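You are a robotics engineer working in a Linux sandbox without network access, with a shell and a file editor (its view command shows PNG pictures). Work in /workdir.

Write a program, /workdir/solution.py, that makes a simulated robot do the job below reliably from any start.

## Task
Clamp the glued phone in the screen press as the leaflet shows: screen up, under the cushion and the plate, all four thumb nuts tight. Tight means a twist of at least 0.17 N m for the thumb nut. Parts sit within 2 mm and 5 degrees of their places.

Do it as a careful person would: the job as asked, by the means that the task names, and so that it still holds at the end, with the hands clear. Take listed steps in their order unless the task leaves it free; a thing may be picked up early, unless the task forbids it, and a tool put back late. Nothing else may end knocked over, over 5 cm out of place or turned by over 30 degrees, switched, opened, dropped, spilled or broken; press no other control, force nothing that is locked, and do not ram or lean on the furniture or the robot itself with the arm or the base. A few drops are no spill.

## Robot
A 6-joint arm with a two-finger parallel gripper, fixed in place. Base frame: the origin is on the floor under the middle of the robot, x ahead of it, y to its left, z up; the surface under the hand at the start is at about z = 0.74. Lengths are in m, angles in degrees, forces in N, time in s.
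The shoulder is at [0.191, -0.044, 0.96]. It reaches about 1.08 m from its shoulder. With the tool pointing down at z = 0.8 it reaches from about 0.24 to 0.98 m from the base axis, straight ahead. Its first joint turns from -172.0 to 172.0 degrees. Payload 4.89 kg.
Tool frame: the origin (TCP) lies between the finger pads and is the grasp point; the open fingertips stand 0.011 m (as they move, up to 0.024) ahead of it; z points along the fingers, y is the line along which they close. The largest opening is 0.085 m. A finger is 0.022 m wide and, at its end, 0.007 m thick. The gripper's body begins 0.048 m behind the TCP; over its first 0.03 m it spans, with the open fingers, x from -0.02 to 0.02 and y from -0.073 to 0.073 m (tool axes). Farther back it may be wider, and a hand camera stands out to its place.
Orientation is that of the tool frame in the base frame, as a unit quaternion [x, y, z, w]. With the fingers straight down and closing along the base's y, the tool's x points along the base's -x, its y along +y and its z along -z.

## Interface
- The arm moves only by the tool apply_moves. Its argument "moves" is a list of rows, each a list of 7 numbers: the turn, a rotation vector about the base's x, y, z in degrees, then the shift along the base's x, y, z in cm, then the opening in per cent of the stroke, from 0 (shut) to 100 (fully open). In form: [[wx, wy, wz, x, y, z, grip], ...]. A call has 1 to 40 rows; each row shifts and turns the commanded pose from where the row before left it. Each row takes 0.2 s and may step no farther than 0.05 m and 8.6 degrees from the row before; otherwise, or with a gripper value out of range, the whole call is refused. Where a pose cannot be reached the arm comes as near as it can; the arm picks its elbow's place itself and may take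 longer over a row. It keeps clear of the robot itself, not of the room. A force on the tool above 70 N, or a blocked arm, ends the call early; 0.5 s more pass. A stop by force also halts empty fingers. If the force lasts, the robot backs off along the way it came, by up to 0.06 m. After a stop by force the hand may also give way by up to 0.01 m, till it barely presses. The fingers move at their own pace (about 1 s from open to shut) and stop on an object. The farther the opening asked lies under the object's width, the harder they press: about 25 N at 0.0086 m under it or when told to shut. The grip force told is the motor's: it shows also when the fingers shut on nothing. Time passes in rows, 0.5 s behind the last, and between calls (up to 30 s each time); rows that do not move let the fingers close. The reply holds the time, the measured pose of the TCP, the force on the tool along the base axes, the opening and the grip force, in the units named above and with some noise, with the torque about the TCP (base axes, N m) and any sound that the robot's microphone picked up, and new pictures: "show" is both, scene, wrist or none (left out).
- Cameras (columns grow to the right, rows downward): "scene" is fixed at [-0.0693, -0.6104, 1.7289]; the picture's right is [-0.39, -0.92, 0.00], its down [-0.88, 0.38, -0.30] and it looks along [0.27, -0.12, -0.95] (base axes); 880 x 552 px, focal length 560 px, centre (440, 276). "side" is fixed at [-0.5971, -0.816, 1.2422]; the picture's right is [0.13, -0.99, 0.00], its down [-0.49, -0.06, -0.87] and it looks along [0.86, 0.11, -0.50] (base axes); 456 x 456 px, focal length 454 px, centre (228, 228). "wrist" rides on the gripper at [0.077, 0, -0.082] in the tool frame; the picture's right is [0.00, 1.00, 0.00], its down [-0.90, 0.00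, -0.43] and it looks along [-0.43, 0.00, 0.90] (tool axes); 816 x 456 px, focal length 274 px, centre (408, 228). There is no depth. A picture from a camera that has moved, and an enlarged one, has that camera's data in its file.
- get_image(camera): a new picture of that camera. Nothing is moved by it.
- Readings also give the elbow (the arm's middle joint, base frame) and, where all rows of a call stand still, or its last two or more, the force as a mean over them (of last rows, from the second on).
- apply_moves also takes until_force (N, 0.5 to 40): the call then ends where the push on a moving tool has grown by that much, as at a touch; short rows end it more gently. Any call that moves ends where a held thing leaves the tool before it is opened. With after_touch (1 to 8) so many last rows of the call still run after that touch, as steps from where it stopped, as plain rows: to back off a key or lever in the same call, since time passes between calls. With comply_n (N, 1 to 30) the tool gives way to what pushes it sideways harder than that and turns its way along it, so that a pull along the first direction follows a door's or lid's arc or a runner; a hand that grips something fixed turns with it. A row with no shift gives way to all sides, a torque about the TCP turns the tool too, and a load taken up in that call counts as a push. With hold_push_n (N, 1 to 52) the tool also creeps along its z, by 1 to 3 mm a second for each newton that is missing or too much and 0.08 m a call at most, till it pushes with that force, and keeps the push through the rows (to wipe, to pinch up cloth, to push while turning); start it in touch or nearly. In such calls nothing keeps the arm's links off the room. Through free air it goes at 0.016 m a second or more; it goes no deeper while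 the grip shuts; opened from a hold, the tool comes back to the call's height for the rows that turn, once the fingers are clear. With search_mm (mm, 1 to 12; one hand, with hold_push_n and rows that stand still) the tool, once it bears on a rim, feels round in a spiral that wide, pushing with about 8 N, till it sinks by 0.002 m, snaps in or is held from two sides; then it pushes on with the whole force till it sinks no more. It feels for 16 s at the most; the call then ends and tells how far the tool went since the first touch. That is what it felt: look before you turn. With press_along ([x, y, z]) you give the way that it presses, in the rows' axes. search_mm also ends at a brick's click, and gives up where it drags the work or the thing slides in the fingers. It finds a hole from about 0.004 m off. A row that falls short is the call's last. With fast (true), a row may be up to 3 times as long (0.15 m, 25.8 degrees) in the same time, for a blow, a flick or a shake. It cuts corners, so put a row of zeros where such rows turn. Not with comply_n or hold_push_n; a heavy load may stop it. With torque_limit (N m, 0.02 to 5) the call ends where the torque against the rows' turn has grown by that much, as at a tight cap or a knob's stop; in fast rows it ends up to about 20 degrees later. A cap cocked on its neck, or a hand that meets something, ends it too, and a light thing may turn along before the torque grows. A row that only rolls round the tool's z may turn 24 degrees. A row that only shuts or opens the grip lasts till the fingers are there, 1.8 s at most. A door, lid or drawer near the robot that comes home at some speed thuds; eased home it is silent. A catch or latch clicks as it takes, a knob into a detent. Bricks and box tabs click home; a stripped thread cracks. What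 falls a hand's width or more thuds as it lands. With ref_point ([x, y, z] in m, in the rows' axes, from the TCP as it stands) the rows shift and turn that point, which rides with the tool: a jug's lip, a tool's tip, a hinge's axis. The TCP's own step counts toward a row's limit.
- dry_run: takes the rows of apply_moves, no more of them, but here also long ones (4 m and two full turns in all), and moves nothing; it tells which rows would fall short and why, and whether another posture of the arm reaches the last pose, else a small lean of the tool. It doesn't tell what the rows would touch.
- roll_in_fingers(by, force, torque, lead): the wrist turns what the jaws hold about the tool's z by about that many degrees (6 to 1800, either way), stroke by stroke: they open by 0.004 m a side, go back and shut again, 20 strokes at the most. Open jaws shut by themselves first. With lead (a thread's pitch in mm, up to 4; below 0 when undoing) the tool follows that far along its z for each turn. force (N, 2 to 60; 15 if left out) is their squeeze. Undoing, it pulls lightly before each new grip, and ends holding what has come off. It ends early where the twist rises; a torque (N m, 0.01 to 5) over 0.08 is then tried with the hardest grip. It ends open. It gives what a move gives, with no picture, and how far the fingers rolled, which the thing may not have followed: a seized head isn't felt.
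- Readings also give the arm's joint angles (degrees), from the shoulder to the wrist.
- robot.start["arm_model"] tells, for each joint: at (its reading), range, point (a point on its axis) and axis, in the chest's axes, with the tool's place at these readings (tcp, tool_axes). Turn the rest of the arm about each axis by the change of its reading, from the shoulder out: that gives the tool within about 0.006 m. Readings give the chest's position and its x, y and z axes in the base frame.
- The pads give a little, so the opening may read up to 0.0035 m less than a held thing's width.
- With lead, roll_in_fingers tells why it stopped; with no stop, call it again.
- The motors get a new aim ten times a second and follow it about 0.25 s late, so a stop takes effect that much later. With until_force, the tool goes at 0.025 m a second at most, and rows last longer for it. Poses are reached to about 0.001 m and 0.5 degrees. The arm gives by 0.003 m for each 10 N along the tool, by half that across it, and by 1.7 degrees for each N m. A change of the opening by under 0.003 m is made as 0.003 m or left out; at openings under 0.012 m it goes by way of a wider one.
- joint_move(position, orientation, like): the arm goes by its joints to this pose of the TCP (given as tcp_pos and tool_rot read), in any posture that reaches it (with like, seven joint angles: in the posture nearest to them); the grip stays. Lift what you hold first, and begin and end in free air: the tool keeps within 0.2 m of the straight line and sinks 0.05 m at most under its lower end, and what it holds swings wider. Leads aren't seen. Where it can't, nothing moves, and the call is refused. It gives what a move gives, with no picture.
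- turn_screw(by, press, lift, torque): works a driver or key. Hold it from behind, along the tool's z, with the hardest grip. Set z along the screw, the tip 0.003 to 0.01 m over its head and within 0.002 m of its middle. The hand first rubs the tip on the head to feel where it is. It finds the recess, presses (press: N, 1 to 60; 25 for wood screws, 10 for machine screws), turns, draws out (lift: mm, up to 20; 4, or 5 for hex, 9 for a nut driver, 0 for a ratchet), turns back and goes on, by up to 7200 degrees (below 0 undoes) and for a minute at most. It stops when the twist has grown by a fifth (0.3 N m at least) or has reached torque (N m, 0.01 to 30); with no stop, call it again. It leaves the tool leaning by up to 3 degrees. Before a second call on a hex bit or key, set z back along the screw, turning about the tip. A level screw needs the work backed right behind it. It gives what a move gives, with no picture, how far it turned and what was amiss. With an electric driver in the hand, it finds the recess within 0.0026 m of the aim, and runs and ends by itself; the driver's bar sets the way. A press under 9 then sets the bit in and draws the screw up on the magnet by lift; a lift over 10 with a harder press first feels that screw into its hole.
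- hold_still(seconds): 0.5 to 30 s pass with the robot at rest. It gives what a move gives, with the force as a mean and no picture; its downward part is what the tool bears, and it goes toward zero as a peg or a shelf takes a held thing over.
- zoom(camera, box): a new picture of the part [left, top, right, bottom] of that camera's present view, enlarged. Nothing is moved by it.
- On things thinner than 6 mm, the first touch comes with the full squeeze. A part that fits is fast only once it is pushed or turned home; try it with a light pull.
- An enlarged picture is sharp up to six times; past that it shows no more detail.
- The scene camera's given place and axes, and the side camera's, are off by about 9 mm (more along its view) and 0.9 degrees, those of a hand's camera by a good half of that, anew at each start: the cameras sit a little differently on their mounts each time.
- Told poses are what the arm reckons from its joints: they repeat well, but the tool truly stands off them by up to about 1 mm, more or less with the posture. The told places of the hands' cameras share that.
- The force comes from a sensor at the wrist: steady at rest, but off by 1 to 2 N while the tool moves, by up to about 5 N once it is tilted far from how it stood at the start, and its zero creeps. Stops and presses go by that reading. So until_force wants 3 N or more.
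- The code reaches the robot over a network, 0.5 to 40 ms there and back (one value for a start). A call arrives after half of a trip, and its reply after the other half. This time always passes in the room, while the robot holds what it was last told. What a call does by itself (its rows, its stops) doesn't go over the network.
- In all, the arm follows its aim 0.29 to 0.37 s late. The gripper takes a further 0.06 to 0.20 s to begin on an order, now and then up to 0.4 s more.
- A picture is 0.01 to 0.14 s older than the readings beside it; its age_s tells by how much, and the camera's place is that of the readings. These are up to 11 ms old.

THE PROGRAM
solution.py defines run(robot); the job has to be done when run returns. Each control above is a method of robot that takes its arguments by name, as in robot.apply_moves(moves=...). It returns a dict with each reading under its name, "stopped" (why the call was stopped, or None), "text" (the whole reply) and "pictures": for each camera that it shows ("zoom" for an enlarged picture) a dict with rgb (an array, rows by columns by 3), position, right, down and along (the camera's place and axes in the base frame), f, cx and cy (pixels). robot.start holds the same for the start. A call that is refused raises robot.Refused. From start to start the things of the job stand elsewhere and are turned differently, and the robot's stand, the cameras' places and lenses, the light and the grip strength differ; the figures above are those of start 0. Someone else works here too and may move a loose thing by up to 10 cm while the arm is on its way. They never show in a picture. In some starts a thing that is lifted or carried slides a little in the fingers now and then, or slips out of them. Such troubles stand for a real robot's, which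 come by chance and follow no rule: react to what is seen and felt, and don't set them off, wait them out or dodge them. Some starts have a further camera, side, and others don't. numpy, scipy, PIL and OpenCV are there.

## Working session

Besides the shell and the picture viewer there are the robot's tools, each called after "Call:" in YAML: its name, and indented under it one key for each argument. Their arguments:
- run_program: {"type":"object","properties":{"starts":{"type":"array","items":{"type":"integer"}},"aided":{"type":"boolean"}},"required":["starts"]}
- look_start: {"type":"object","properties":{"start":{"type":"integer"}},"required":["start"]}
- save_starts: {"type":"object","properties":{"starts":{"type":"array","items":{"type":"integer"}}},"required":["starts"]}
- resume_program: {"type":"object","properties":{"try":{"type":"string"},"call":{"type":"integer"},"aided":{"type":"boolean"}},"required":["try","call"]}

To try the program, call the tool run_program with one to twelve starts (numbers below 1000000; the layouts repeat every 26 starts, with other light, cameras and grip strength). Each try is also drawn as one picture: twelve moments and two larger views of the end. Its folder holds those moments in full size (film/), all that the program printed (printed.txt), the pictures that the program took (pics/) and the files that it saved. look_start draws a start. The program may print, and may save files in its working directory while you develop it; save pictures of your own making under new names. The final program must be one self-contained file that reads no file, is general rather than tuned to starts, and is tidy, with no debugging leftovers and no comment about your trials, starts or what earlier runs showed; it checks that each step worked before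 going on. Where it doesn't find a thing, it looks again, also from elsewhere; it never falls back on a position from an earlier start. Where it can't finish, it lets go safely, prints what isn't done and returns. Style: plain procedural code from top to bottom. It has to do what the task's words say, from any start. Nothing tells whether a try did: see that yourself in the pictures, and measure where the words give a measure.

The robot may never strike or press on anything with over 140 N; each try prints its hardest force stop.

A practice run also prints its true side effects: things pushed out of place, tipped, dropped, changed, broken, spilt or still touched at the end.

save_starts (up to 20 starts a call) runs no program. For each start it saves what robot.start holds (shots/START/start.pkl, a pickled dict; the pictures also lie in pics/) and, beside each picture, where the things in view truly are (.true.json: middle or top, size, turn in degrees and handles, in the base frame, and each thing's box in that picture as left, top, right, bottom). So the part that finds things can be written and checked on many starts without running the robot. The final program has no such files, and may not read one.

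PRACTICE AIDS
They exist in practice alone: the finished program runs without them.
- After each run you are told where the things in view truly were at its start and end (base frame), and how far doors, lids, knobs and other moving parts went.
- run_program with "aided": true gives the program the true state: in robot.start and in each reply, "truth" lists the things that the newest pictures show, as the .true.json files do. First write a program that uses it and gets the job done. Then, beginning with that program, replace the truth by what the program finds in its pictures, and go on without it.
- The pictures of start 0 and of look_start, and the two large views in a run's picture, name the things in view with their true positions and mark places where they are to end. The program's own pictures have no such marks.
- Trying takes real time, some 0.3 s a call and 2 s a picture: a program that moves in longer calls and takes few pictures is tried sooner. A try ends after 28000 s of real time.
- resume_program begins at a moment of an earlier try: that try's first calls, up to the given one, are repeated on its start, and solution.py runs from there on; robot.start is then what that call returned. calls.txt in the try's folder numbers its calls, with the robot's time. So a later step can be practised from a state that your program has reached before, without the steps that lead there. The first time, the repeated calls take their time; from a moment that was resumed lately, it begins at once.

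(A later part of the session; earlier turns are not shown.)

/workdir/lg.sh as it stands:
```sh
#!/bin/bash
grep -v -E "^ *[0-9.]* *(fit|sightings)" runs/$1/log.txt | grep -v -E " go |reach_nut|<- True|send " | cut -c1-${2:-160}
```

```bash
cd /workdir && for k in 102 164 156; do echo == $k; ./lg.sh 039_start$k 200 | grep -E "TW|TF|AUDIT|watch|!!" | tail -50; done
```

```text
== 102
  590.3  TW 0 0.15 30 HIT [ -162    26   109   -62] lim 0.11 rolled 1 grip 36.7 T -0.09
  600.3  TW 1 0.15 30 HIT [ -162    41   109   -62] lim 0.14 rolled 13 grip 37.1 T 0.01
  610.9  TW 2 0.15 30 HIT [ -162    41   127   -62] lim 0.11 rolled 18 grip 36.8 T -0.1
  621.5  TW 3 0.15 30 -   [ -162    41   127   -32] lim 0.16 rolled 30 grip 36.0 T 0.04
  632.1  TW 0 0.15 60 HIT [ -163    41   127   -32] lim 0.09 rolled 0 grip 37.1 T -0.13
  642.0  TW 1 0.15 60 HIT [ -163    46   127   -32] lim 0.13 rolled 4 grip 36.4 T -0.02
  651.7  TW 2 0.15 60 HIT [ -163    46   130   -32] lim 0.15 rolled 2 grip 37.0 T -0.12
  663.7  TW 3 0.15 60 -   [ -163    46   130    28] lim 0.16 rolled 60 grip 36.5 T 0.16
  675.8  TW 0 0.15 90 HIT [ -163    46   130    28] lim 0.13 rolled 1 grip 37.1 T -0.11
  686.0  TW 1 0.15 90 HIT [ -163    61   130    28] lim 0.14 rolled 14 grip 36.9 T -0.1
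  696.0  TW 2 0.15 90 HIT [ -163    61   131    28] lim 0.13 rolled 2 grip 36.6 T -0.16
  706.0  TW 3 0.15 90 HIT [ -163    61   131    37] lim 0.12 rolled 6 grip 36.7 T -0.03
  723.2  TF 0             [ -132    61   131    37]
  739.1  TF 1             [ -120    92   132    31]
  756.3  TF 2             [ -112   114   172    23]
  775.2  TF 3             [ -118   107   171    52]
  785.7  TW 0 0.19 60 HIT [ -117   104   172    52] lim 0.25 rolled 5 grip 36.8 T -0.11
  796.0  TW 1 0.19 60 HIT [ -117   102   173    52] lim 0.17 rolled 12 grip 36.4 T -0.07
  807.7  TW 2 0.19 60 HIT [ -118    90   184    52] lim 0.22 rolled 23 grip 36.5 T 0.0
  818.9  TW 3 0.19 60 HIT [ -118    84   184    67] lim 0.21 rolled 28 grip 36.1 T -0.1
  828.5  watch      [ -119    77   184    66]
  837.0  watch      [ -119    77   184    66]
  867.3  AUDIT 0 [ -119    77   184    66] -> [ -116    76   186    66] max 0.27 Fsd 5.37
  892.4  AUDIT 1 [ -116    73   186    65] -> [ -117   114   186    64] max 0.09 Fsd 1.22
  918.0  AUDIT 2 [ -117   113   186    64] -> [ -119   111   223    64] max 0.20 Fsd 0.98
  943.2  AUDIT 3 [ -119   111   223    64] -> [ -119    99   223    95] max 0.27 Fsd 1.20
  952.8  watch      [ -119    99   223    95]
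  961.3  watch      [ -119    99   223    95]
== 164
  127.9      !! pick Mishap('the plate slipped out of the fingers')
  127.9    !! put_in Mishap('the plate slipped out of the fingers')
  575.7      !! start_nut Mishap('the nut slipped out of the fingers')
  575.7    !! put_nut_on Mishap('the nut slipped out of the fingers')
  693.5  TW 0 0.15 30 -   [  162   -95   -87    37] lim 0.13 rolled 30 grip 43.8 T 0.02
  704.2  TW 1 0.15 30 -   [  162   -65   -87    37] lim 0.15 rolled 30 grip 43.9 T 0.02
  714.6  TW 2 0.15 30 -   [  162   -65   -57    37] lim 0.14 rolled 30 grip 43.5 T 0.02
  724.9  TW 3 0.15 30 -   [  162   -65   -57    66] lim 0.15 rolled 30 grip 43.5 T 0.05
  735.3  TW 0 0.15 30 -   [  193   -65   -57    66] lim 0.13 rolled 30 grip 43.9 T 0.04
  746.0  TW 1 0.15 30 -   [  193   -35   -57    66] lim 0.16 rolled 30 grip 44.0 T 0.02
  757.0  TW 2 0.15 30 -   [  193   -35   -27    66] lim 0.14 rolled 30 grip 43.7 T 0.01
  769.5  TW 3 0.15 30 HIT [  192   -35   -27    94] lim 0.15 rolled 28 grip 43.9 T -0.04
  781.3  TW 0 0.15 60 HIT [  228   -35   -28    94] lim 0.15 rolled 34 grip 43.8 T -0.04
  793.1  TW 1 0.15 60 -   [  226    25   -28    94] lim 0.15 rolled 60 grip 43.6 T 0.03
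  803.3  TW 2 0.15 60 HIT [  225    25   -24    94] lim 0.10 rolled 3 grip 43.6 T -0.05
  813.2  TW 3 0.15 60 HIT [  224    25   -24    96] lim 0.10 rolled 2 grip 43.6 T -0.06
  823.4  TW 0 0.15 90 HIT [  225    25   -24    96] lim 0.12 rolled 0 grip 43.1 T -0.03
  835.9  TW 1 0.15 90 -   [  224   115   -24    96] lim 0.17 rolled 90 grip 43.7 T 0.02
  847.5  TW 2 0.15 90 HIT [  223   115   -20    96] lim 0.15 rolled 4 grip 43.6 T -0.06
  857.7  TW 3 0.15 90 HIT [  222   115   -20   108] lim 0.15 rolled 12 grip 43.5 T -0.04
  867.8  TW 0 0.15 120 HIT [  224   115   -20   108] lim 0.11 rolled 1 grip 44.0 T -0.06
  880.0  TW 1 0.15 120 HIT [  223   172   -20   108] lim 0.16 rolled 58 grip 43.8 T -0.04
  890.7  TW 2 0.15 120 HIT [  223   172   -15   108] lim 0.14 rolled 1 grip 44.4 T -0.07
  900.4  TW 3 0.15 120 HIT [  223   172   -15   113] lim 0.14 rolled 3 grip 44.2 T -0.06
  917.8  TF 0             [  252   172   -15   113]
  933.6  TF 1             [  252   201   -16   113]
  950.0  TF 2             [  249   199    14   113]
  966.5  TF 3             [  249   199    14   143]
  976.5  TW 0 0.19 60 HIT [  248   199    14   143] lim 0.14 rolled 1 grip 43.4 T -0.08
  986.4  TW 1 0.19 60 HIT [  248   201    14   143] lim 0.18 rolled 1 grip 43.7 T -0.09
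  996.2  TW 2 0.19 60 HIT [  248   201    15   143] lim 0.13 rolled 0 grip 43.7 T 0.0
 1006.3  TW 3 0.19 60 HIT [  248   201    15   143] lim 0.19 rolled 0 grip 44.5 T -0.11
 1015.8  watch      [  248   201    15   143]
 1024.3  watch      [  248   201    15   143]
 1050.2  AUDIT 0 [  248   201    15   143] -> [  267   201    15   143] max 0.29 Fsd 2.44
 1076.2  AUDIT 1 [  267   201    15   143] -> [  267   218    14   143] max 0.29 Fsd 1.48
 1101.4  AUDIT 2 [  267   218    14   143] -> [  267   218    27   142] max 0.35 Fsd 1.04
 1126.8  AUDIT 3 [  267   218    27   142] -> [  267   218    27   147] max 0.36 Fsd 0.18
 1136.3  watch      [  267   218    27   147]
 1144.8  watch      [  267   218    27   147]
== 156
  417.9      !! start_nut Mishap('the nut slipped out of the fingers')
  417.9    !! put_nut_on Mishap('the nut slipped out of the fingers')
  435.1      !! pick Mishap('the nut slipped out of the fingers')
  435.1    !! put_nut_on Mishap('the nut slipped out of the fingers')
  687.0  TW 0 0.15 30 -   [   60   104     3   -40] lim 0.16 rolled 30 grip 24.9 T 0.04
  697.5  TW 1 0.15 30 -   [   60   134     3   -40] lim 0.14 rolled 30 grip 24.6 T 0.13
  707.9  TW 2 0.15 30 -   [   60   134    33   -40] lim 0.15 rolled 30 grip 24.6 T 0.04
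  718.5  TW 3 0.15 30 -   [   60   134    33   -10] lim 0.14 rolled 30 grip 24.6 T 0.06
  729.4  TW 0 0.15 30 -   [   90   134    33   -10] lim 0.14 rolled 30 grip 25.4 T 0.1
  739.2  TW 1 0.15 30 HIT [   90   138    33   -10] lim 0.15 rolled 2 grip 25.0 T -0.15
  749.7  TW 2 0.15 30 -   [   90   138    63   -10] lim 0.15 rolled 30 grip 24.6 T 0.06
  760.8  TW 3 0.15 30 HIT [   90   138    63    15] lim 0.16 rolled 25 grip 24.3 T -0.1
  772.0  TW 0 0.15 60 HIT [  100   138    63    15] lim 0.14 rolled 11 grip 24.9 T -0.12
  781.5  TW 1 0.15 60 HIT [  100   140    63    15] lim 0.16 rolled 1 grip 24.9 T -0.17
  793.0  TW 2 0.15 60 -   [  100   140   123    15] lim 0.10 rolled 60 grip 24.8 T 0.04
  802.5  TW 3 0.15 60 HIT [  100   140   123    18] lim 0.17 rolled 2 grip 24.5 T -0.09
  812.3  TW 0 0.15 90 HIT [  104   140   123    18] lim 0.16 rolled 4 grip 24.8 T -0.13
  822.2  TW 1 0.15 90 HIT [  104   140   123    18] lim 0.17 rolled 2 grip 25.3 T -0.15
  835.0  TW 2 0.15 90 -   [  104   140   213    18] lim 0.15 rolled 90 grip 24.7 T 0.01
  845.2  TW 3 0.15 90 HIT [  104   140   213    19] lim 0.13 rolled 1 grip 24.8 T -0.05
  854.9  TW 0 0.15 120 HIT [  107   140   213    19] lim 0.18 rolled 2 grip 24.4 T -0.09
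  864.5  TW 1 0.15 120 HIT [  107   141   213    19] lim 0.15 rolled 1 grip 24.7 T -0.09
  878.0  TW 2 0.15 120 -   [  107   141   333    19] lim 0.16 rolled 120 grip 24.7 T 0.06
  889.9  TW 3 0.15 120 HIT [  107   141   333    21] lim 0.14 rolled 2 grip 24.8 T -0.08
  899.8  TW 0 0.15 150 HIT [  110   141   333    21] lim 0.17 rolled 4 grip 24.6 T -0.16
  909.7  TW 1 0.15 150 HIT [  110   141   333    21] lim 0.14 rolled 0 grip 25.1 T -0.08
  923.6  TW 2 0.15 150 HIT [  110   141   447    21] lim 0.16 rolled 117 grip 24.9 T -0.08
  935.2  TW 3 0.15 150 HIT [  110   141   447    21] lim 0.14 rolled 1 grip 25.2 T -0.05
  952.2  TF 0             [  140   141   447    21]
  967.6  TF 1             [  140   171   447    21]
  984.2  TF 2             [  136   167   477    21]
  999.8  TF 3             [  135   167   476    50]
 1009.4  TW 0 0.19 60 HIT [  135   167   476    50] lim 0.13 rolled 1 grip 24.8 T 0.0
 1019.0  TW 1 0.19 60 HIT [  135   167   476    50] lim 0.14 rolled 1 grip 24.8 T -0.04
 1030.0  TW 2 0.19 60 HIT [  135   167   476    50] lim 0.20 rolled 19 grip 24.5 T -0.14
 1039.6  TW 3 0.19 60 HIT [  135   167   476    50] lim 0.16 rolled 1 grip 24.9 T -0.03
 1049.2  watch      [  135   167   476    50]
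 1057.7  watch      [  135   167   476    50]
 1083.7  AUDIT 0 [  135   167   476    50] -> [  139   167   476    51] max 0.22 Fsd 0.67
 1109.2  AUDIT 1 [  139   167   476    51] -> [  139   168   476    50] max 0.21 Fsd 0.61
 1134.0  AUDIT 2 [  139   168   476    50] -> [  139   168   479    50] max 0.22 Fsd 0.58
 1159.2  AUDIT 3 [  139   168   479    50] -> [  139   168   479    51] max 0.27 Fsd 0.99
 1168.7  watch      [  139   168   479    51]
 1177.2  watch      [  139   168   479    51]
```

```bash
cd /workdir && for k in 157 89 82 99 92 96 81 95; do echo == $k; ./lg.sh 039_start$k 200 | grep -E "TW|TF|AUDIT|watch|!!" | awk '/TF 0/{f=1} /!!/{print} f{print}' | cut -c1-130; done
```

```text
== 157
  795.5  TF 0             [   44   252  -143   245]
  811.8  TF 1             [   44   282  -143   245]
  828.8  TF 2             [   43   282  -140   245]
  845.7  TF 3             [   44   280  -140   274]
  858.1  TW 0 0.19 60 -   [  104   273  -140   265] lim 0.20 rolled 60 grip 40.4 T 0.05
  870.0  TW 1 0.19 60 HIT [  104   298  -140   243] lim 0.18 rolled 30 grip 40.7 T -0.14
  882.8  TW 2 0.19 60 -   [  104   285   -80   233] lim 0.21 rolled 60 grip 41.2 T 0.03
  896.6  TW 3 0.19 60 HIT [  104   275   -80   290] lim 0.20 rolled 58 grip 40.6 T -0.15
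  917.4  TF 0             [  133   275   -80   290]
  934.4  TF 2             [  133   274   -50   288]
  946.3  TW 0 0.19 60 -   [  193   268   -50   279] lim 0.20 rolled 60 grip 40.9 T 0.02
  960.5  TW 1 0.19 60 HIT [  193   299   -50   278] lim 0.23 rolled 40 grip 40.4 T -0.21
  973.6  TW 2 0.19 60 -   [  193   299     9   277] lim 0.20 rolled 60 grip 40.3 T 0.04
  984.4  TW 3 0.19 60 HIT [  193   298     9   278] lim 0.20 rolled 5 grip 41.0 T -0.18
 1003.8  TF 0             [  223   298     9   278]
 1020.9  TF 2             [  223   298    39   278]
 1031.1  TW 0 0.19 60 HIT [  220   298    39   278] lim 0.20 rolled 9 grip 40.8 T -0.04
 1041.4  TW 1 0.19 60 HIT [  220   300    39   278] lim 0.15 rolled 2 grip 41.3 T -0.23
 1051.8  TW 2 0.19 60 HIT [  220   300    35   278] lim 0.22 rolled 6 grip 40.7 T -0.03
 1062.4  TW 3 0.19 60 HIT [  220   300    35   279] lim 0.17 rolled 2 grip 40.8 T -0.14
 1072.0  watch      [  220   300    35   279]
 1080.6  watch      [  220   300    35   279]
 1109.8  AUDIT 0 [  220   300    35   279] -> [  224   300    35   279] max 0.48 Fsd 0.44
 1137.2  AUDIT 1 [  224   300    35   279] -> [  224   332    35   277] max 0.36 Fsd 1.24
 1165.3  AUDIT 2 [  224   332    35   277] -> [  224   332    42   276] max 0.49 Fsd 0.33
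 1192.5  AUDIT 3 [  224   332    42   276] -> [  224   331    42   313] max 0.40 Fsd 1.44
 1202.2  watch      [  224   331    42   313]
 1210.8  watch      [  224   331    42   313]
== 89
   84.7        !! lower_onto Mishap('the phone slipped out of the fingers')
   84.7      !! place Mishap('the phone slipped out of the fingers')
   84.7    !! put_in Mishap('the phone slipped out of the fingers')
  130.3      !! drag_nearer Mishap('the plate is no longer where it was seen')
  130.3    !! put_in Mishap('the plate is no longer where it was seen')
  177.8      !! pick Mishap('the plate slipped out of the fingers')
  177.8    !! put_in Mishap('the plate slipped out of the fingers')
  363.4      !! start_nut Mishap('the nut slipped out of the fingers')
  363.4    !! put_nut_on Mishap('the nut slipped out of the fingers')
  594.4      !! pick Mishap('the nut slipped out of the fingers')
  594.4    !! put_nut_on Mishap('the nut slipped out of the fingers')
  843.2  TF 0             [  141   111   -68    88]
  858.3  TF 1             [  141   141   -68    88]
  873.7  TF 2             [  138   139   -38    87]
  888.7  TF 3             [  137   138   -38   117]
  898.1  TW 0 0.19 60 HIT [  137   138   -38   117] lim 0.23 rolled 1 grip 26.8 T -0.13
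  907.4  TW 1 0.19 60 HIT [  137   138   -38   117] lim 0.15 rolled 0 grip 26.6 T -0.07
  917.4  TW 2 0.19 60 HIT [  137   138   -38   117] lim 0.22 rolled 12 grip 26.5 T -0.2
  927.3  TW 3 0.19 60 HIT [  137   138   -38   117] lim 0.17 rolled 1 grip 27.3 T -0.09
  936.9  watch      [  137   138   -38   117]
  945.4  watch      [  137   138   -38   117]
  973.7  AUDIT 0 [  137   138   -38   117] -> [  140   138   -39   117] max 0.31 Fsd 0.56
  998.8  AUDIT 1 [  140   138   -39   117] -> [  140   143   -38   117] max 0.35 Fsd 1.13
 1023.6  AUDIT 2 [  140   143   -38   117] -> [  140   143   -34   117] max 0.30 Fsd 0.98
 1048.9  AUDIT 3 [  140   143   -34   117] -> [  140   143   -34   119] max 0.28 Fsd 0.59
 1058.4  watch      [  140   143   -34   119]
 1066.9  watch      [  140   143   -34   119]
== 82
  304.9      !! pick Mishap('the nut slipped out of the fingers')
  304.9    !! put_nut_on Mishap('the nut slipped out of the fingers')
  353.3        !! pick Mishap('the nut slipped out of the fingers')
  353.3      !! move_nut Mishap('the nut slipped out of the fingers')
  353.3    !! put_nut_on Mishap('the nut slipped out of the fingers')
  876.1  TF 0             [  194     9   124   188]
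  894.5  TF 1             [  194    38   124   188]
  912.7  TF 2             [  190    36   154   188]
  927.7  TF 3             [  186    34   152   218]
  938.3  TW 0 0.19 60 HIT [  187    34   152   218] lim 0.20 rolled 3 grip 37.8 T -0.09
  948.0  TW 1 0.19 60 HIT [  187    37   152   218] lim 0.18 rolled 2 grip 37.9 T -0.08
  958.3  TW 2 0.19 60 HIT [  187    37   153   218] lim 0.13 rolled 1 grip 38.0 T -0.04
  968.0  TW 3 0.19 60 HIT [  187    37   153   219] lim 0.19 rolled 2 grip 38.4 T -0.1
  977.5  watch      [  187    37   153   219]
  986.0  watch      [  187    37   153   219]
 1012.3  AUDIT 0 [  187    37   153   219] -> [  205    36   151   218] max 0.22 Fsd 1.35
 1037.9  AUDIT 1 [  205    36   151   218] -> [  204    54   151   218] max 0.23 Fsd 4.97
 1064.3  AUDIT 2 [  204    54   151   218] -> [  204    54   164   218] max 0.29 Fsd 0.56
 1088.8  AUDIT 3 [  204    54   164   218] -> [  204    54   164   232] max 0.42 Fsd 1.07
 1098.4  watch      [  204    54   164   232]
 1106.9  watch      [  204    54   164   232]
== 99
  240.4      !! start_nut Mishap('the nut slipped out of the fingers')
  240.4    !! put_nut_on Mishap('the nut slipped out of the fingers')
  259.9      !! start_nut Mishap('the nut slipped out of the fingers')
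  259.9    !! put_nut_on Mishap('the nut slipped out of the fingers')
  583.3      !! pick Mishap('the nut slipped out of the fingers')
  583.3    !! put_nut_on Mishap('the nut slipped out of the fingers')
  606.3      !! start_nut Mishap('the nut slipped out of the fingers')
  606.3    !! put_nut_on Mishap('the nut slipped out of the fingers')
  896.5  TF 0             [  -46   106    -5    93]
  911.9  TF 1             [  -46   136    -5    93]
  929.6  TF 2             [  -46   136    25    93]
  945.2  TF 3             [  -47   135    24   123]
  954.9  TW 0 0.19 60 HIT [  -47   135    24   123] lim 0.16 rolled 1 grip 20.0 T -0.01
  966.9  TW 1 0.19 60 -   [  -47   137    24   122] lim 0.18 rolled 60 grip 20.1 T 0.08
  976.5  TW 2 0.19 60 HIT [  -47   137    24   122] lim 0.20 rolled 2 grip 20.0 T -0.03
  986.0  TW 3 0.19 60 HIT [  -47   137    24   123] lim 0.18 rolled 2 grip 20.2 T -0.1
 1001.2  TF 1             [  -47   166    24   123]
 1010.7  TW 0 0.19 60 HIT [  -47   166    24   123] lim 0.16 rolled 1 grip 20.3 T -0.02
 1020.5  TW 1 0.19 60 HIT [  -47   166    24   123] lim 0.19 rolled 2 grip 19.7 T -0.02
 1030.2  TW 2 0.19 60 HIT [  -47   166    24   123] lim 0.15 rolled 2 grip 20.3 T -0.05
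 1039.9  TW 3 0.19 60 HIT [  -47   166    24   123] lim 0.17 rolled 1 grip 19.7 T -0.04
 1049.5  watch      [  -47   166    24   123]
 1058.0  watch      [  -47   166    24   123]
 1083.3  AUDIT 0 [  -47   166    24   123] -> [  -47   166    24   123] max 0.19 Fsd 0.55
 1108.2  AUDIT 1 [  -47   166    24   123] -> [  -47   166    24   123] max 0.23 Fsd 0.86
 1134.1  AUDIT 2 [  -47   166    24   123] -> [  -47   166    25   123] max 0.17 Fsd 1.27
 1159.0  AUDIT 3 [  -47   166    25   123] -> [  -47   166    25   123] max 0.20 Fsd 0.86
 1168.5  watch      [  -47   166    25   123]
 1177.0  watch      [  -47   166    25   123]
== 92
  730.2  TF 0             [  121   180   130    75]
  746.6  TF 1             [  121   210   130    75]
  763.8  TF 2             [  121   210   160    75]
  780.1  TF 3             [  121   209   159   105]
  790.6  TW 0 0.19 60 HIT [  121   209   159   105] lim 0.25 rolled 10 grip 29.8 T -0.13
  801.0  TW 1 0.19 60 HIT [  121   210   159   105] lim 0.21 rolled 2 grip 29.8 T -0.1
  811.3  TW 2 0.19 60 HIT [  121   210   159   105] lim 0.20 rolled 1 grip 29.1 T -0.11
  821.6  TW 3 0.19 60 HIT [  121   210   159   106] lim 0.18 rolled 1 grip 29.7 T -0.08
  831.3  watch      [  121   210   159   106]
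  839.8  watch      [  121   210   159   106]
  868.2  AUDIT 0 [  121   210   159   106] -> [  127   210   159   106] max 0.37 Fsd 0.85
  895.4  AUDIT 1 [  127   210   159   106] -> [  127   218   159   106] max 0.35 Fsd 1.03
  922.2  AUDIT 2 [  127   218   159   106] -> [  128   219   165   106] max 0.35 Fsd 0.49
  949.8  AUDIT 3 [  128   219   165   106] -> [  128   218   165   114] max 0.33 Fsd 0.45
  959.4  watch      [  128   218   165   114]
  967.9  watch      [  128   218   165   114]
== 96
  202.2      !! pick Mishap('the nut is no longer where it was seen')
  202.2    !! put_nut_on Mishap('the nut is no longer where it was seen')
  372.9      !! start_nut Mishap('the nut slipped out of the fingers')
  372.9    !! put_nut_on Mishap('the nut slipped out of the fingers')
  646.5        !! pick Mishap('the nut slipped out of the fingers')
  646.5      !! move_nut Mishap('the nut slipped out of the fingers')
  646.5    !! put_nut_on Mishap('the nut slipped out of the fingers')
  725.3      !! start_nut Mishap('the nut slipped out of the fingers')
  725.3    !! put_nut_on Mishap('the nut slipped out of the fingers')
 1041.7  TF 0             [  146    49   110     9]
 1057.9  TF 1             [  146    79   110     9]
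 1074.8  TF 2             [  145    77   139     9]
 1090.7  TF 3             [  145    76   139    39]
 1100.6  TW 0 0.19 60 HIT [  145    76   139    39] lim 0.19 rolled 0 grip 44.7 T -0.18
 1110.8  TW 1 0.19 60 HIT [  145    78   139    39] lim 0.20 rolled 1 grip 44.8 T -0.17
 1120.9  TW 2 0.19 60 HIT [  145    78   139    39] lim 0.20 rolled 1 grip 44.7 T -0.25
 1131.4  TW 3 0.19 60 HIT [  145    78   139    40] lim 0.14 rolled 1 grip 44.9 T -0.29
 1141.0  watch      [  145    78   139    40]
 1149.5  watch      [  145    78   139    40]
 1176.0  AUDIT 0 [  145    78   139    40] -> [  147    78   139    40] max 0.48 Fsd 1.98
 1202.0  AUDIT 1 [  147    78   139    40] -> [  147    89   139    40] max 0.46 Fsd 0.99
 1228.4  AUDIT 2 [  147    89   139    40] -> [  147    89   144    40] max 0.49 Fsd 1.12
 1255.0  AUDIT 3 [  147    89   144    40] -> [  147    90   144    52] max 0.39 Fsd 0.73
 1264.6  watch      [  147    90   144    52]
 1273.1  watch      [  147    90   144    52]
== 81
  115.2      !! pick Mishap('the plate is no longer where it was seen')
  115.2    !! put_in Mishap('the plate is no longer where it was seen')
  714.2  TF 0             [  161   139    25   -44]
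  729.7  TF 1             [  161   169    25   -44]
  745.9  TF 2             [  160   168    56   -44]
  761.7  TF 3             [  160   168    55   -14]
  771.3  TW 0 0.19 60 HIT [  160   168    55   -14] lim 0.13 rolled 0 grip 33.3 T -0.05
  781.9  TW 1 0.19 60 HIT [  160   169    55   -14] lim 0.22 rolled 21 grip 33.7 T -0.15
  791.7  TW 2 0.19 60 HIT [  160   169    55   -14] lim 0.15 rolled 0 grip 34.1 T -0.04
  801.6  TW 3 0.19 60 HIT [  160   169    55   -14] lim 0.16 rolled 1 grip 33.5 T -0.2
  811.2  watch      [  160   169    55   -14]
  819.7  watch      [  160   169    55   -14]
  845.5  AUDIT 0 [  160   169    55   -14] -> [  166   169    55   -14] max 0.34 Fsd 1.33
  870.4  AUDIT 1 [  166   169    55   -14] -> [  166   176    55   -14] max 0.35 Fsd 1.93
  895.7  AUDIT 2 [  166   176    55   -14] -> [  166   176    57   -14] max 0.31 Fsd 1.41
  920.8  AUDIT 3 [  166   176    57   -14] -> [  166   176    58    -5] max 0.37 Fsd 1.46
  930.3  watch      [  166   176    58    -5]
  938.9  watch      [  166   176    58    -5]
== 95
  193.8      !! pick Mishap('the plate slipped out of the fingers')
  193.8    !! put_in Mishap('the plate slipped out of the fingers')
  793.6  TF 0             [  285   155   153    26]
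  809.2  TF 1             [  284   184   153    26]
  826.6  TF 2             [  284   184   183    26]
  844.7  TF 3             [  284   184   183    57]
  854.6  TW 0 0.19 60 HIT [  284   184   183    57] lim 0.15 rolled 1 grip 28.9 T -0.06
  864.1  TW 1 0.19 60 HIT [  284   184   183    57] lim 0.17 rolled 1 grip 28.9 T -0.1
  874.0  TW 2 0.19 60 HIT [  284   184   183    57] lim 0.20 rolled 2 grip 29.5 T -0.11
  883.5  TW 3 0.19 60 HIT [  284   184   183    57] lim 0.16 rolled 0 grip 28.3 T 0.01
  893.1  watch      [  284   184   183    57]
  901.6  watch      [  284   184   183    57]
  927.6  AUDIT 0 [  284   184   183    57] -> [  293   184   182    57] max 0.29 Fsd 1.02
  952.6  AUDIT 1 [  293   184   182    57] -> [  293   191   182    57] max 0.28 Fsd 0.81
  978.3  AUDIT 2 [  293   191   182    57] -> [  292   191   185    57] max 0.25 Fsd 2.40
 1002.8  AUDIT 3 [  292   191   185    57] -> [  292   191   185    61] max 0.21 Fsd 1.50
 1012.4  watch      [  292   191   185    61]
 1020.9  watch      [  292   191   185    61]
```

```bash
cd /workdir && for k in 157 82 96 99; do echo == $k; ./lg.sh 039_start$k 200 | grep -E "TW|TF|AUDIT|watch|!!" | awk '/TF 0/{f=1} !f{print}' | cut -c1-130; done; grep -n -E "torque_limit" runs/039_start157/log.txt | cut -c1-230 | head -60
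```

```text
== 157
  648.4  TW 0 0.15 30 HIT [   30   112  -151    98] lim 0.17 rolled 15 grip 40.5 T -0.19
  659.4  TW 1 0.15 30 -   [   30   142  -151    98] lim 0.13 rolled 30 grip 41.0 T 0.05
  669.7  TW 2 0.15 30 HIT [   30   142  -147    98] lim 0.14 rolled 1 grip 40.9 T -0.26
  680.9  TW 3 0.15 30 -   [   30   142  -147   128] lim 0.16 rolled 30 grip 40.6 T 0.05
  691.2  TW 0 0.15 60 HIT [   32   142  -147   128] lim 0.13 rolled 1 grip 40.7 T -0.21
  703.4  TW 1 0.15 60 -   [   32   202  -147   128] lim 0.16 rolled 60 grip 41.0 T 0.06
  714.5  TW 2 0.15 60 HIT [   32   202  -145   128] lim 0.14 rolled 1 grip 40.2 T -0.31
  726.7  TW 3 0.15 60 -   [   32   202  -145   188] lim 0.14 rolled 60 grip 40.7 T 0.07
  738.2  TW 0 0.15 90 HIT [   34   202  -145   188] lim 0.14 rolled 1 grip 40.7 T -0.27
  752.1  TW 1 0.15 90 HIT [   34   252  -145   188] lim 0.14 rolled 50 grip 40.5 T -0.13
  763.7  TW 2 0.15 90 HIT [   34   252  -143   188] lim 0.17 rolled 2 grip 40.8 T -0.32
  776.4  TW 3 0.15 90 HIT [   34   252  -143   245] lim 0.15 rolled 58 grip 40.8 T -0.11
== 82
  304.9      !! pick Mishap('the nut slipped out of the fingers')
  304.9    !! put_nut_on Mishap('the nut slipped out of the fingers')
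  353.3        !! pick Mishap('the nut slipped out of the fingers')
  353.3      !! move_nut Mishap('the nut slipped out of the fingers')
  353.3    !! put_nut_on Mishap('the nut slipped out of the fingers')
  739.9  TW 0 0.15 30 -   [  125   -57    57   121] lim 0.17 rolled 30 grip 37.1 T 0.06
  750.1  TW 1 0.15 30 -   [  125   -27    57   121] lim 0.15 rolled 30 grip 38.0 T 0.05
  761.1  TW 2 0.15 30 -   [  125   -27    87   121] lim 0.14 rolled 30 grip 37.6 T 0.06
  771.6  TW 3 0.15 30 -   [  125   -27    87   151] lim 0.16 rolled 30 grip 37.5 T 0.05
  782.8  TW 0 0.15 30 -   [  155   -27    87   151] lim 0.14 rolled 30 grip 38.1 T 0.08
  793.9  TW 1 0.15 30 -   [  155     3    87   151] lim 0.16 rolled 30 grip 37.7 T 0.09
  804.6  TW 2 0.15 30 -   [  154     3   117   151] lim 0.19 rolled 30 grip 37.6 T 0.07
  814.9  TW 3 0.15 30 -   [  154     3   117   182] lim 0.14 rolled 30 grip 38.2 T 0.17
  826.7  TW 0 0.15 30 HIT [  165     3   117   181] lim 0.16 rolled 19 grip 37.7 T -0.03
  836.7  TW 1 0.15 30 HIT [  165     9   117   182] lim 0.11 rolled 5 grip 37.8 T -0.04
  846.8  TW 2 0.15 30 HIT [  165     9   124   182] lim 0.14 rolled 7 grip 37.7 T -0.05
  856.4  TW 3 0.15 30 HIT [  165     9   124   188] lim 0.14 rolled 6 grip 37.5 T -0.02
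== 96
  202.2      !! pick Mishap('the nut is no longer where it was seen')
  202.2    !! put_nut_on Mishap('the nut is no longer where it was seen')
  372.9      !! start_nut Mishap('the nut slipped out of the fingers')
  372.9    !! put_nut_on Mishap('the nut slipped out of the fingers')
  646.5        !! pick Mishap('the nut slipped out of the fingers')
  646.5      !! move_nut Mishap('the nut slipped out of the fingers')
  646.5    !! put_nut_on Mishap('the nut slipped out of the fingers')
  725.3      !! start_nut Mishap('the nut slipped out of the fingers')
  725.3    !! put_nut_on Mishap('the nut slipped out of the fingers')
  900.3  TW 0 0.15 30 -   [   70    -5    49   -74] lim 0.15 rolled 30 grip 44.8 T 0.03
  911.3  TW 1 0.15 30 -   [   70    25    49   -74] lim 0.16 rolled 30 grip 45.2 T 0.04
  922.2  TW 2 0.15 30 -   [   70    25    79   -74] lim 0.13 rolled 30 grip 44.3 T 0.03
  933.1  TW 3 0.15 30 -   [   70    25    79   -44] lim 0.15 rolled 30 grip 44.5 T 0.02
  944.5  TW 0 0.15 30 -   [  100    25    79   -44] lim 0.16 rolled 30 grip 44.2 T 0.06
  955.3  TW 1 0.15 30 HIT [  100    42    79   -44] lim 0.15 rolled 17 grip 44.5 T -0.07
  966.6  TW 2 0.15 30 -   [  100    42   109   -44] lim 0.17 rolled 30 grip 44.4 T 0.08
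  977.6  TW 3 0.15 30 -   [  100    42   109   -13] lim 0.14 rolled 30 grip 45.3 T 0.04
  990.2  TW 0 0.15 60 HIT [  117    42   109   -13] lim 0.14 rolled 17 grip 44.9 T -0.21
 1000.4  TW 1 0.15 60 HIT [  117    49   109   -13] lim 0.16 rolled 8 grip 44.9 T -0.17
 1010.4  TW 2 0.15 60 HIT [  117    49   110   -13] lim 0.16 rolled 2 grip 44.2 T -0.1
 1021.3  TW 3 0.15 60 HIT [  117    49   110     9] lim 0.16 rolled 23 grip 45.2 T -0.09
== 99
  240.4      !! start_nut Mishap('the nut slipped out of the fingers')
  240.4    !! put_nut_on Mishap('the nut slipped out of the fingers')
  259.9      !! start_nut Mishap('the nut slipped out of the fingers')
  259.9    !! put_nut_on Mishap('the nut slipped out of the fingers')
  583.3      !! pick Mishap('the nut slipped out of the fingers')
  583.3    !! put_nut_on Mishap('the nut slipped out of the fingers')
  606.3      !! start_nut Mishap('the nut slipped out of the fingers')
  606.3    !! put_nut_on Mishap('the nut slipped out of the fingers')
  718.2  TW 0 0.15 30 -   [ -140    30  -100     2] lim 0.15 rolled 30 grip 19.5 T 0.0
  729.1  TW 1 0.15 30 -   [ -140    60  -100     2] lim 0.14 rolled 30 grip 19.8 T -0.01
  739.7  TW 2 0.15 30 -   [ -140    60   -70     2] lim 0.16 rolled 30 grip 20.1 T -0.01
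  751.2  TW 3 0.15 30 -   [ -140    60   -70    32] lim 0.15 rolled 30 grip 19.5 T -0.01
  761.5  TW 0 0.15 30 -   [ -110    60   -70    32] lim 0.16 rolled 30 grip 19.7 T 0.0
  773.0  TW 1 0.15 30 -   [ -110    90   -70    32] lim 0.15 rolled 30 grip 19.6 T 0.03
  783.5  TW 2 0.15 30 -   [ -110    90   -40    32] lim 0.13 rolled 30 grip 20.2 T -0.01
  794.5  TW 3 0.15 30 -   [ -110    90   -40    62] lim 0.17 rolled 30 grip 20.1 T 0.0
  806.2  TW 0 0.15 30 -   [  -82    90   -40    62] lim 0.14 rolled 30 grip 20.0 T -0.01
  817.0  TW 1 0.15 30 HIT [  -82   101   -40    62] lim 0.15 rolled 12 grip 20.1 T -0.07
  827.4  TW 2 0.15 30 -   [  -82   101   -10    62] lim 0.15 rolled 30 grip 19.2 T 0.03
  838.5  TW 3 0.15 30 HIT [  -82   101   -10    89] lim 0.16 rolled 28 grip 19.8 T -0.14
  849.6  TW 0 0.15 60 HIT [  -75   101   -10    89] lim 0.16 rolled 25 grip 19.9 T -0.08
  859.5  TW 1 0.15 60 HIT [  -75   106   -10    89] lim 0.12 rolled 5 grip 20.1 T -0.11
  869.1  TW 2 0.15 60 HIT [  -75   106    -5    89] lim 0.17 rolled 5 grip 20.1 T -0.15
  878.9  TW 3 0.15 60 HIT [  -75   106    -5    93] lim 0.17 rolled 4 grip 20.3 T -0.07
213:  252.1      send 14 {'torque_limit': 0.15} (0.1025,-0.6044,0.8159 y-79.0 t0.3) F [-2.4, 2.4, 2.2] w 0.0248 
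215:  263.7      send 14 {'torque_limit': 0.15} (0.1022,-0.6040,0.8146 y-78.9 t0.6) F [-2.4, 3.9, -0.1] w 0.0245 
217:  275.5      send 14 {'torque_limit': 0.15} (0.1024,-0.6046,0.8139 y-78.9 t0.2) F [-0.1, 0.5, 2.4] w 0.0248 
219:  286.4      send 14 {'torque_limit': 0.15} (0.1023,-0.6045,0.8131 y-78.6 t0.3) F [-0.4, -0.1, 0.7] w 0.0248 
221:  297.5      send 14 {'torque_limit': 0.15} (0.1021,-0.6043,0.8126 y-78.8 t0.2) F [0.1, 0.3, 2.8] w 0.0241 
223:  307.1      send 9 {'torque_limit': 0.15} (0.1027,-0.6052,0.8118 y118.7 t0.1) F [0.1, -0.4, -0.4] w 0.0245 stopped in row 8: the torque grew by the amount asked; the commanded p
258:  362.3      send 14 {'torque_limit': 0.15} (0.1201,-0.7723,0.8156 y-75.3 t0.3) F [-2.8, 2.2, 0.7] w 0.0248 
260:  373.5      send 14 {'torque_limit': 0.15} (0.1199,-0.7726,0.8149 y-75.5 t0.3) F [-1.1, 0.3, 1.9] w 0.0245 
262:  384.6      send 14 {'torque_limit': 0.15} (0.1200,-0.7722,0.8139 y-75.2 t0.3) F [-3.1, 3.4, -0.3] w 0.0248 
264:  395.7      send 14 {'torque_limit': 0.15} (0.1200,-0.7722,0.8127 y-75.5 t0.2) F [-1.3, 4.5, 0.7] w 0.0248 
266:  407.4      send 14 {'torque_limit': 0.15} (0.1203,-0.7719,0.8122 y-75.5 t0.2) F [-0.1, -0.4, 2.2] w 0.0241 
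268:  417.7      send 9 {'torque_limit': 0.15} (0.1202,-0.7722,0.8120 y44.0 t0.8) F [-2.2, 2.6, 2.0] w 0.0248 
311:  470.5      send 14 {'torque_limit': 0.15} (0.1822,-0.6425,0.8156 y-71.0 t0.5) F [-3.3, 2.3, -0.5] w 0.0248 
313:  481.4      send 14 {'torque_limit': 0.15} (0.1817,-0.6417,0.8150 y-71.3 t0.4) F [-3.1, 3.3, 2.4] w 0.0245 
315:  492.8      send 14 {'torque_limit': 0.15} (0.1823,-0.6425,0.8143 y-71.0 t0.3) F [-3.9, 2.7, 2.1] w 0.0248 
317:  504.2      send 14 {'torque_limit': 0.15} (0.1821,-0.6426,0.8131 y-71.2 t0.0) F [-3.3, 2.8, 2.7] w 0.0248 
319:  515.8      send 14 {'torque_limit': 0.15} (0.1820,-0.6421,0.8126 y-71.2 t0.2) F [-2.8, 3.1, 2.8] w 0.0245 
321:  526.1      send 9 {'torque_limit': 0.15} (0.1824,-0.6434,0.8114 y102.9 t0.3) F [-1.1, 0.3, 0.0] w 0.0245 stopped in row 8: the torque grew by the amount asked; the commanded p
356:  579.5      send 14 {'torque_limit': 0.15} (0.0407,-0.7353,0.8159 y-82.5 t0.2) F [0.0, 0.6, 2.6] w 0.0245 
358:  590.4      send 14 {'torque_limit': 0.15} (0.0405,-0.7348,0.8153 y-81.9 t0.3) F [-0.4, 1.0, 2.5] w 0.0248 
360:  601.6      send 14 {'torque_limit': 0.15} (0.0406,-0.7346,0.8140 y-81.8 t0.2) F [-0.3, 0.4, 0.1] w 0.0248 
362:  612.7      send 14 {'torque_limit': 0.15} (0.0406,-0.7345,0.8128 y-81.6 t0.3) F [-2.5, 2.7, -0.2] w 0.0241 
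364:  623.6      send 14 {'torque_limit': 0.15} (0.0406,-0.7347,0.8120 y-81.9 t0.4) F [-0.7, 0.8, 2.0] w 0.0248 
366:  633.9      send 9 {'torque_limit': 0.15} (0.0397,-0.7351,0.8121 y38.2 t0.3) F [-3.9, 4.0, 2.4] w 0.0245 
375:  647.0    send 5 {'torque_limit': 0.16999999999999998} (0.1023,-0.6045,0.8116 y43.4 t0.3) F [0.2, 1.3, 0.5] w 0.0245 stopped in row 4: the torque grew by the amount asked; the commanded p
385:  658.2    send 5 {'torque_limit': 0.13} (0.1200,-0.7723,0.8119 y14.4 t0.5) F [0.2, -0.2, 0.0] w 0.0248 
395:  668.5    send 5 {'torque_limit': 0.13999999999999999} (0.1818,-0.6425,0.8119 y11.6 t0.3) F [0.5, 1.6, 0.4] w 0.0241 stopped in row 2: the torque grew by the amount asked; the commanded p
405:  679.5    send 5 {'torque_limit': 0.16} (0.0408,-0.7343,0.8123 y-21.6 t0.2) F [-0.3, 0.9, -0.1] w 0.0245 
415:  690.0    send 10 {'torque_limit': 0.13} (0.1029,-0.6043,0.8123 y-17.9 t0.2) F [-0.3, 0.8, 0.4] w 0.0241 stopped in row 2: the torque grew by the amount asked; the commanded p
425:  702.2    send 10 {'torque_limit': 0.16} (0.1200,-0.7725,0.8116 y-45.4 t0.2) F [-2.6, 2.4, 0.0] w 0.0248 
435:  713.3    send 10 {'torque_limit': 0.13999999999999999} (0.1828,-0.6421,0.8117 y10.6 t0.3) F [0.1, 1.2, 0.4] w 0.0241 stopped in row 2: the torque grew by the amount asked; the commanded p
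445:  725.5    send 10 {'torque_limit': 0.13999999999999999} (0.0412,-0.7348,0.8118 y-51.6 t0.3) F [-2.2, 3.2, 0.3] w 0.0241 
455:  736.8    send 15 {'torque_limit': 0.13999999999999999} (0.1027,-0.6044,0.8109 y10.7 t0.3) F [-0.2, 0.9, 0.1] w 0.0241 stopped in row 2: the torque grew by the amount asked; the commanded p
465:  750.8    send 15 {'torque_limit': 0.13999999999999999} (0.1199,-0.7720,0.8121 y-35.7 t0.2) F [-0.4, 1.1, 0.7] w 0.0248 stopped in row 9: the torque grew by the amount asked; the commanded p
475:  762.6    send 15 {'torque_limit': 0.16999999999999998} (0.1817,-0.6426,0.8121 y38.5 t0.3) F [-0.1, 0.8, 0.2] w 0.0241 stopped in row 2: the torque grew by the amount asked; the commanded p
485:  775.1    send 15 {'torque_limit': 0.15} (0.0409,-0.7345,0.8115 y-19.3 t0.3) F [1.0, 0.5, 0.8] w 0.0241 stopped in row 11: the torque grew by the amount asked; the commanded 
535:  856.7    send 10 {'torque_limit': 0.2} (0.1026,-0.6042,0.8119 y-49.5 t0.2) F [-0.3, 0.9, 0.0] w 0.0248 
545:  868.9    send 10 {'torque_limit': 0.18} (0.1210,-0.7727,0.8116 y-34.8 t0.3) F [0.5, 0.2, 0.2] w 0.0248 stopped in row 7: the torque grew by the amount asked; the commanded p
555:  881.5    send 10 {'torque_limit': 0.21} (0.1823,-0.6424,0.8118 y-51.2 t0.3) F [-0.4, 0.3, 0.0] w 0.0245 
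565:  895.3    send 10 {'torque_limit': 0.2} (0.0407,-0.7349,0.8121 y-77.5 t0.1) F [-1.1, 0.2, -0.2] w 0.0248 stopped in row 10: the torque grew by the amount asked; the commanded 
595:  945.0    send 10 {'torque_limit': 0.2} (0.1028,-0.6045,0.8121 y-49.3 t0.3) F [1.6, -2.1, -0.2] w 0.0248 
605:  959.1    send 10 {'torque_limit': 0.23} (0.1202,-0.7723,0.8112 y-45.0 t0.3) F [-0.7, 0.0, 0.2] w 0.0241 stopped in row 8: the torque grew by the amount asked; the commanded p
615:  972.1    send 10 {'torque_limit': 0.2} (0.1825,-0.6428,0.8119 y-50.9 t0.3) F [-2.6, -3.8, 0.5] w 0.0245 
625:  983.2    send 10 {'torque_limit': 0.2} (0.0412,-0.7346,0.8119 y-23.0 t0.2) F [-0.2, 0.7, 0.8] w 0.0241 stopped in row 3: the torque grew by the amount asked; the commanded p
655: 1029.9    send 10 {'torque_limit': 0.2} (0.1031,-0.6045,0.8117 y2.2 t0.2) F [0.1, 1.5, 1.1] w 0.0245 stopped in row 3: the torque grew by the amount asked; the commanded p
665: 1040.3    send 10 {'torque_limit': 0.15} (0.1204,-0.7721,0.8125 y12.9 t0.3) F [-0.1, 2.3, 0.7] w 0.0241 stopped in row 2: the torque grew by the amount asked; the commanded p
675: 1050.6    send 10 {'torque_limit': 0.22} (0.1822,-0.6424,0.8121 y3.7 t0.0) F [0.5, 1.2, 0.3] w 0.0245 stopped in row 3: the torque grew by the amount asked; the commanded p
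685: 1061.0    send 10 {'torque_limit': 0.17} (0.0413,-0.7340,0.8118 y5.2 t0.4) F [0.2, 1.6, 0.5] w 0.0241 stopped in row 2: the torque grew by the amount asked; the commanded p
```

```bash
cd /workdir && ls runs | tail -40; grep -h "AUDIT" runs/03[3-8]*/log.txt | cut -c1-260 | head -30; cat x12.py | head -60
```

```text
028_start57
028_start59
028_start62
028_start63
028_start66
028_start68
028_start72
028_start73
028_start77
031_start102
031_start104
031_start131
031_start138
031_start156
031_start157
031_start164
031_start182
031_start208
031_start234
031_start52
031_start79
032_start62
033_start62
034_start62
035_start62
036_start62
037_start62
038_start62
039_start102
039_start156
039_start157
039_start164
039_start81
039_start82
039_start88
039_start89
039_start92
039_start95
039_start96
039_start99
 1086.6  AUDIT 0 [  -95  -118    39  -214] -> [  -92  -118    39  -214] max 0.18 Fsd 1.20
 1112.2  AUDIT 1 [  -92  -118    39  -214] -> [  -92  -116    39  -214] max 0.19 Fsd 0.92
 1138.0  AUDIT 2 [  -92  -116    39  -214] -> [  -92  -116    40  -214] max 0.25 Fsd 2.90
 1164.0  AUDIT 3 [  -92  -116    40  -214] -> [  -92  -116    40  -213] max 0.25 Fsd 1.15

_last = [None] * 4
def ty(fresh=False):
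    t = (state['robot'].get_image(camera='wrist') if fresh else state['reading']).get('truth')
    items = t if isinstance(t, list) else t.get('things', t)
    for it in items:
        if 'nut' in it['name']:
            for k in range(4):
                if state['studs'][k] is not None and apart(it['centre'], state['studs'][k]) < .02:
                    v = -it['yaw']
                    _last[k] = v if _last[k] is None else _last[k] + wrap(v - _last[k])
    return '[' + ' '.join('   .' if v is None else f'{v:5.0f}' for v in _last) + ']'
def sample(n):
    A = []
    for k in range(n):
        send(STILL[:1]); q = state['reading']; A.append(q['torque'] + q['contact_force'])
    A = np.array(A); return A[:, 2].mean(), A[:, 2].std(), np.linalg.norm(A[:, 3:].std(0)), A[:, 3:].mean(0)
def rep(tag, n=3, zero=0):
    m, s, f, F = sample(n)
    log(f"{tag:10s} {ty()} T {m - zero:.3f} sd {s:.3f} Fsd {f:.2f} F {np.round(F, 1)} w {state['reading']['gripper_width']} yaw {-yaw_of(tool_pose()):.0f}")
    return m
def watch(n, dt):
    for k in range(n):
        state['reading'] = state['robot'].hold_still(seconds=dt); log('watch     ', ty())
_twist, _tf = twist, turn_further
def twist(i, t, a):
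    r = _twist(i, t, a); log(f'TW {i} {t} {a:.0f} {"HIT" if r else "-  "} {ty()} {_info[0]}'); return r
def turn_further(i):
    _tf(i); log(f'TF {i}             {ty()}')
_info = ['']; _send2 = send
def send(rows, **o):
    j = joints()[6]; g = state['reading']['gripper_force']; r = _send2(rows, **o)
    if 'torque_limit' in o: _info[0] = f"lim {o['torque_limit']:.2f} rolled {joints()[6]-j:.0f} grip {g} T {state['reading']['torque'][2]}"
    return r
def audit():
    for i in range(4):
        reach_flats(i, -60); z = sample(2)[0]; before = ty(); set_opening(0.0); out = []
        for k in range(14):
            send(roll_rows(3, lead=PITCH)); out.append(state['reading']['torque'][2] - z)
        f = sample(3)[2]; release_nut(i)
        log('AUDIT', i, before, '->', ty(), f'max {max(out):.2f} Fsd {f:.2f}')
    rise(); watch(2, 8)
def body(robot):
    ty(True)
    for i in range(4): twist(i, FIRM, 180)
    tighten_nuts(); rise(); watch(2, 8); audit()
```

```bash
cd /workdir && ./lg.sh 039_start88 200 | head -70; ls runs/039_start88 | head -30
```

```text
    0.0  survey
    0.0    swing_to -26.14
   13.9  calibrate
   13.9    find base
   17.3      spot pic1 base (0.8445,-0.0022,0.7400 y175.0 t0.0) -> (0.8221,-0.0126,0.7437 y175.6 t0.2)
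   17.3    <- (0.8221,-0.0126,0.7437 y175.6 t0.2)
   35.8    mount [ 2.02 -5.5   1.19  2.8  -1.53  1.8 ] bench 0.74 (0.8176,-0.0105,0.7400 y175.5 t0.0)
   45.2    mount [ 2.02 -5.45  1.08  2.8  -1.53  1.8 ] bench 0.74012 (0.8176,-0.0105,0.7401 y175.5 t0.0)
   45.2  put_in phone
   45.2    ready_press
   45.2    find phone
   48.9      spot pic6 phone (0.5695,-0.0492,0.7400 y140.0 t0.0) -> (0.5387,-0.0567,0.7401 y141.8 t0.0)
   48.9    <- (0.5387,-0.0567,0.7401 y141.8 t0.0)
   48.9    pick phone (0.5387,-0.0567,0.7401 y141.8 t0.0) [[0 0 0] [0 0 0.012] [0 0 -0.012] [180 0 0] [180 0 0.012] [180 0 -0.012]]
   59.3    place phone
   64.2      held (-0.0007,-0.0003,0.0268 y-0.1 t0.2) w 0.0585
   64.2      lower_onto (0.8176,-0.0105,0.7569 y175.5 t0.0) 0.033
   66.1        !! lower_onto Mishap('the phone slipped out of the fingers')
   66.1      !! place Mishap('the phone slipped out of the fingers')
   66.1    !! put_in Mishap('the phone slipped out of the fingers')
   66.1  make_safe
   67.5  look_at_press
   68.8  put_in phone
   68.8    is_seated phone
   71.6    <- False
   71.6    ready_press
   71.6    find phone
   73.0      spot pic12 phone (0.8168,-0.0102,0.7401 y175.4 t0.0) -> None
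   73.0      swing_to 18.86
   73.0        withdraw
   88.9      swing_to -71.14
  120.4      !! find Mishap("the phone can't be found")
  120.4    !! put_in Mishap("the phone can't be found")
  120.4  make_safe
  122.9  put_in phone
  122.9    is_seated phone
  126.8    <- False
  126.8    ready_press
  126.8    find phone
  128.3      spot pic20 phone (0.8168,-0.0102,0.7401 y175.4 t0.0) -> None
  128.3      swing_to 18.86
  128.3        withdraw
  145.5      swing_to -71.14
  174.3      !! find Mishap("the phone can't be found")
  174.3    !! put_in Mishap("the phone can't be found")
  174.3  make_safe
  176.5  look_at_press
  179.0  put_in phone
  179.0    is_seated phone
  181.7    <- False
  181.7    ready_press
  181.7    find phone
  181.7      swing_to 18.86
  181.7        withdraw
  190.1      swing_to -71.14
  219.2      !! find Mishap("the phone can't be found")
  219.2    !! put_in Mishap("the phone can't be found")
  219.2  make_safe
  221.0  put_in phone
  221.0    is_seated phone
  224.8    <- False
  224.8    ready_press
  224.8    find phone
  224.8      swing_to 18.86
  224.8        withdraw
  233.8      swing_to -71.14
  261.3      !! find Mishap("the phone can't be found")
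  261.3    !! put_in Mishap("the phone can't be found")
  261.3  make_safe
  263.0  look_at_press
calls.txt
film
film.png
log.txt
pics
printed.txt
solution.py
w001.jpg
w001.pkl
w002.jpg
w002.pkl
w003.jpg
w003.pkl
w004.jpg
w004.pkl
w005.jpg
w005.pkl
w006.jpg
w006.pkl
w007.jpg
w007.pkl
w008.jpg
w008.pkl
w009.jpg
w009.pkl
w010.jpg
w010.pkl
w011.jpg
w011.pkl
w012.jpg
```

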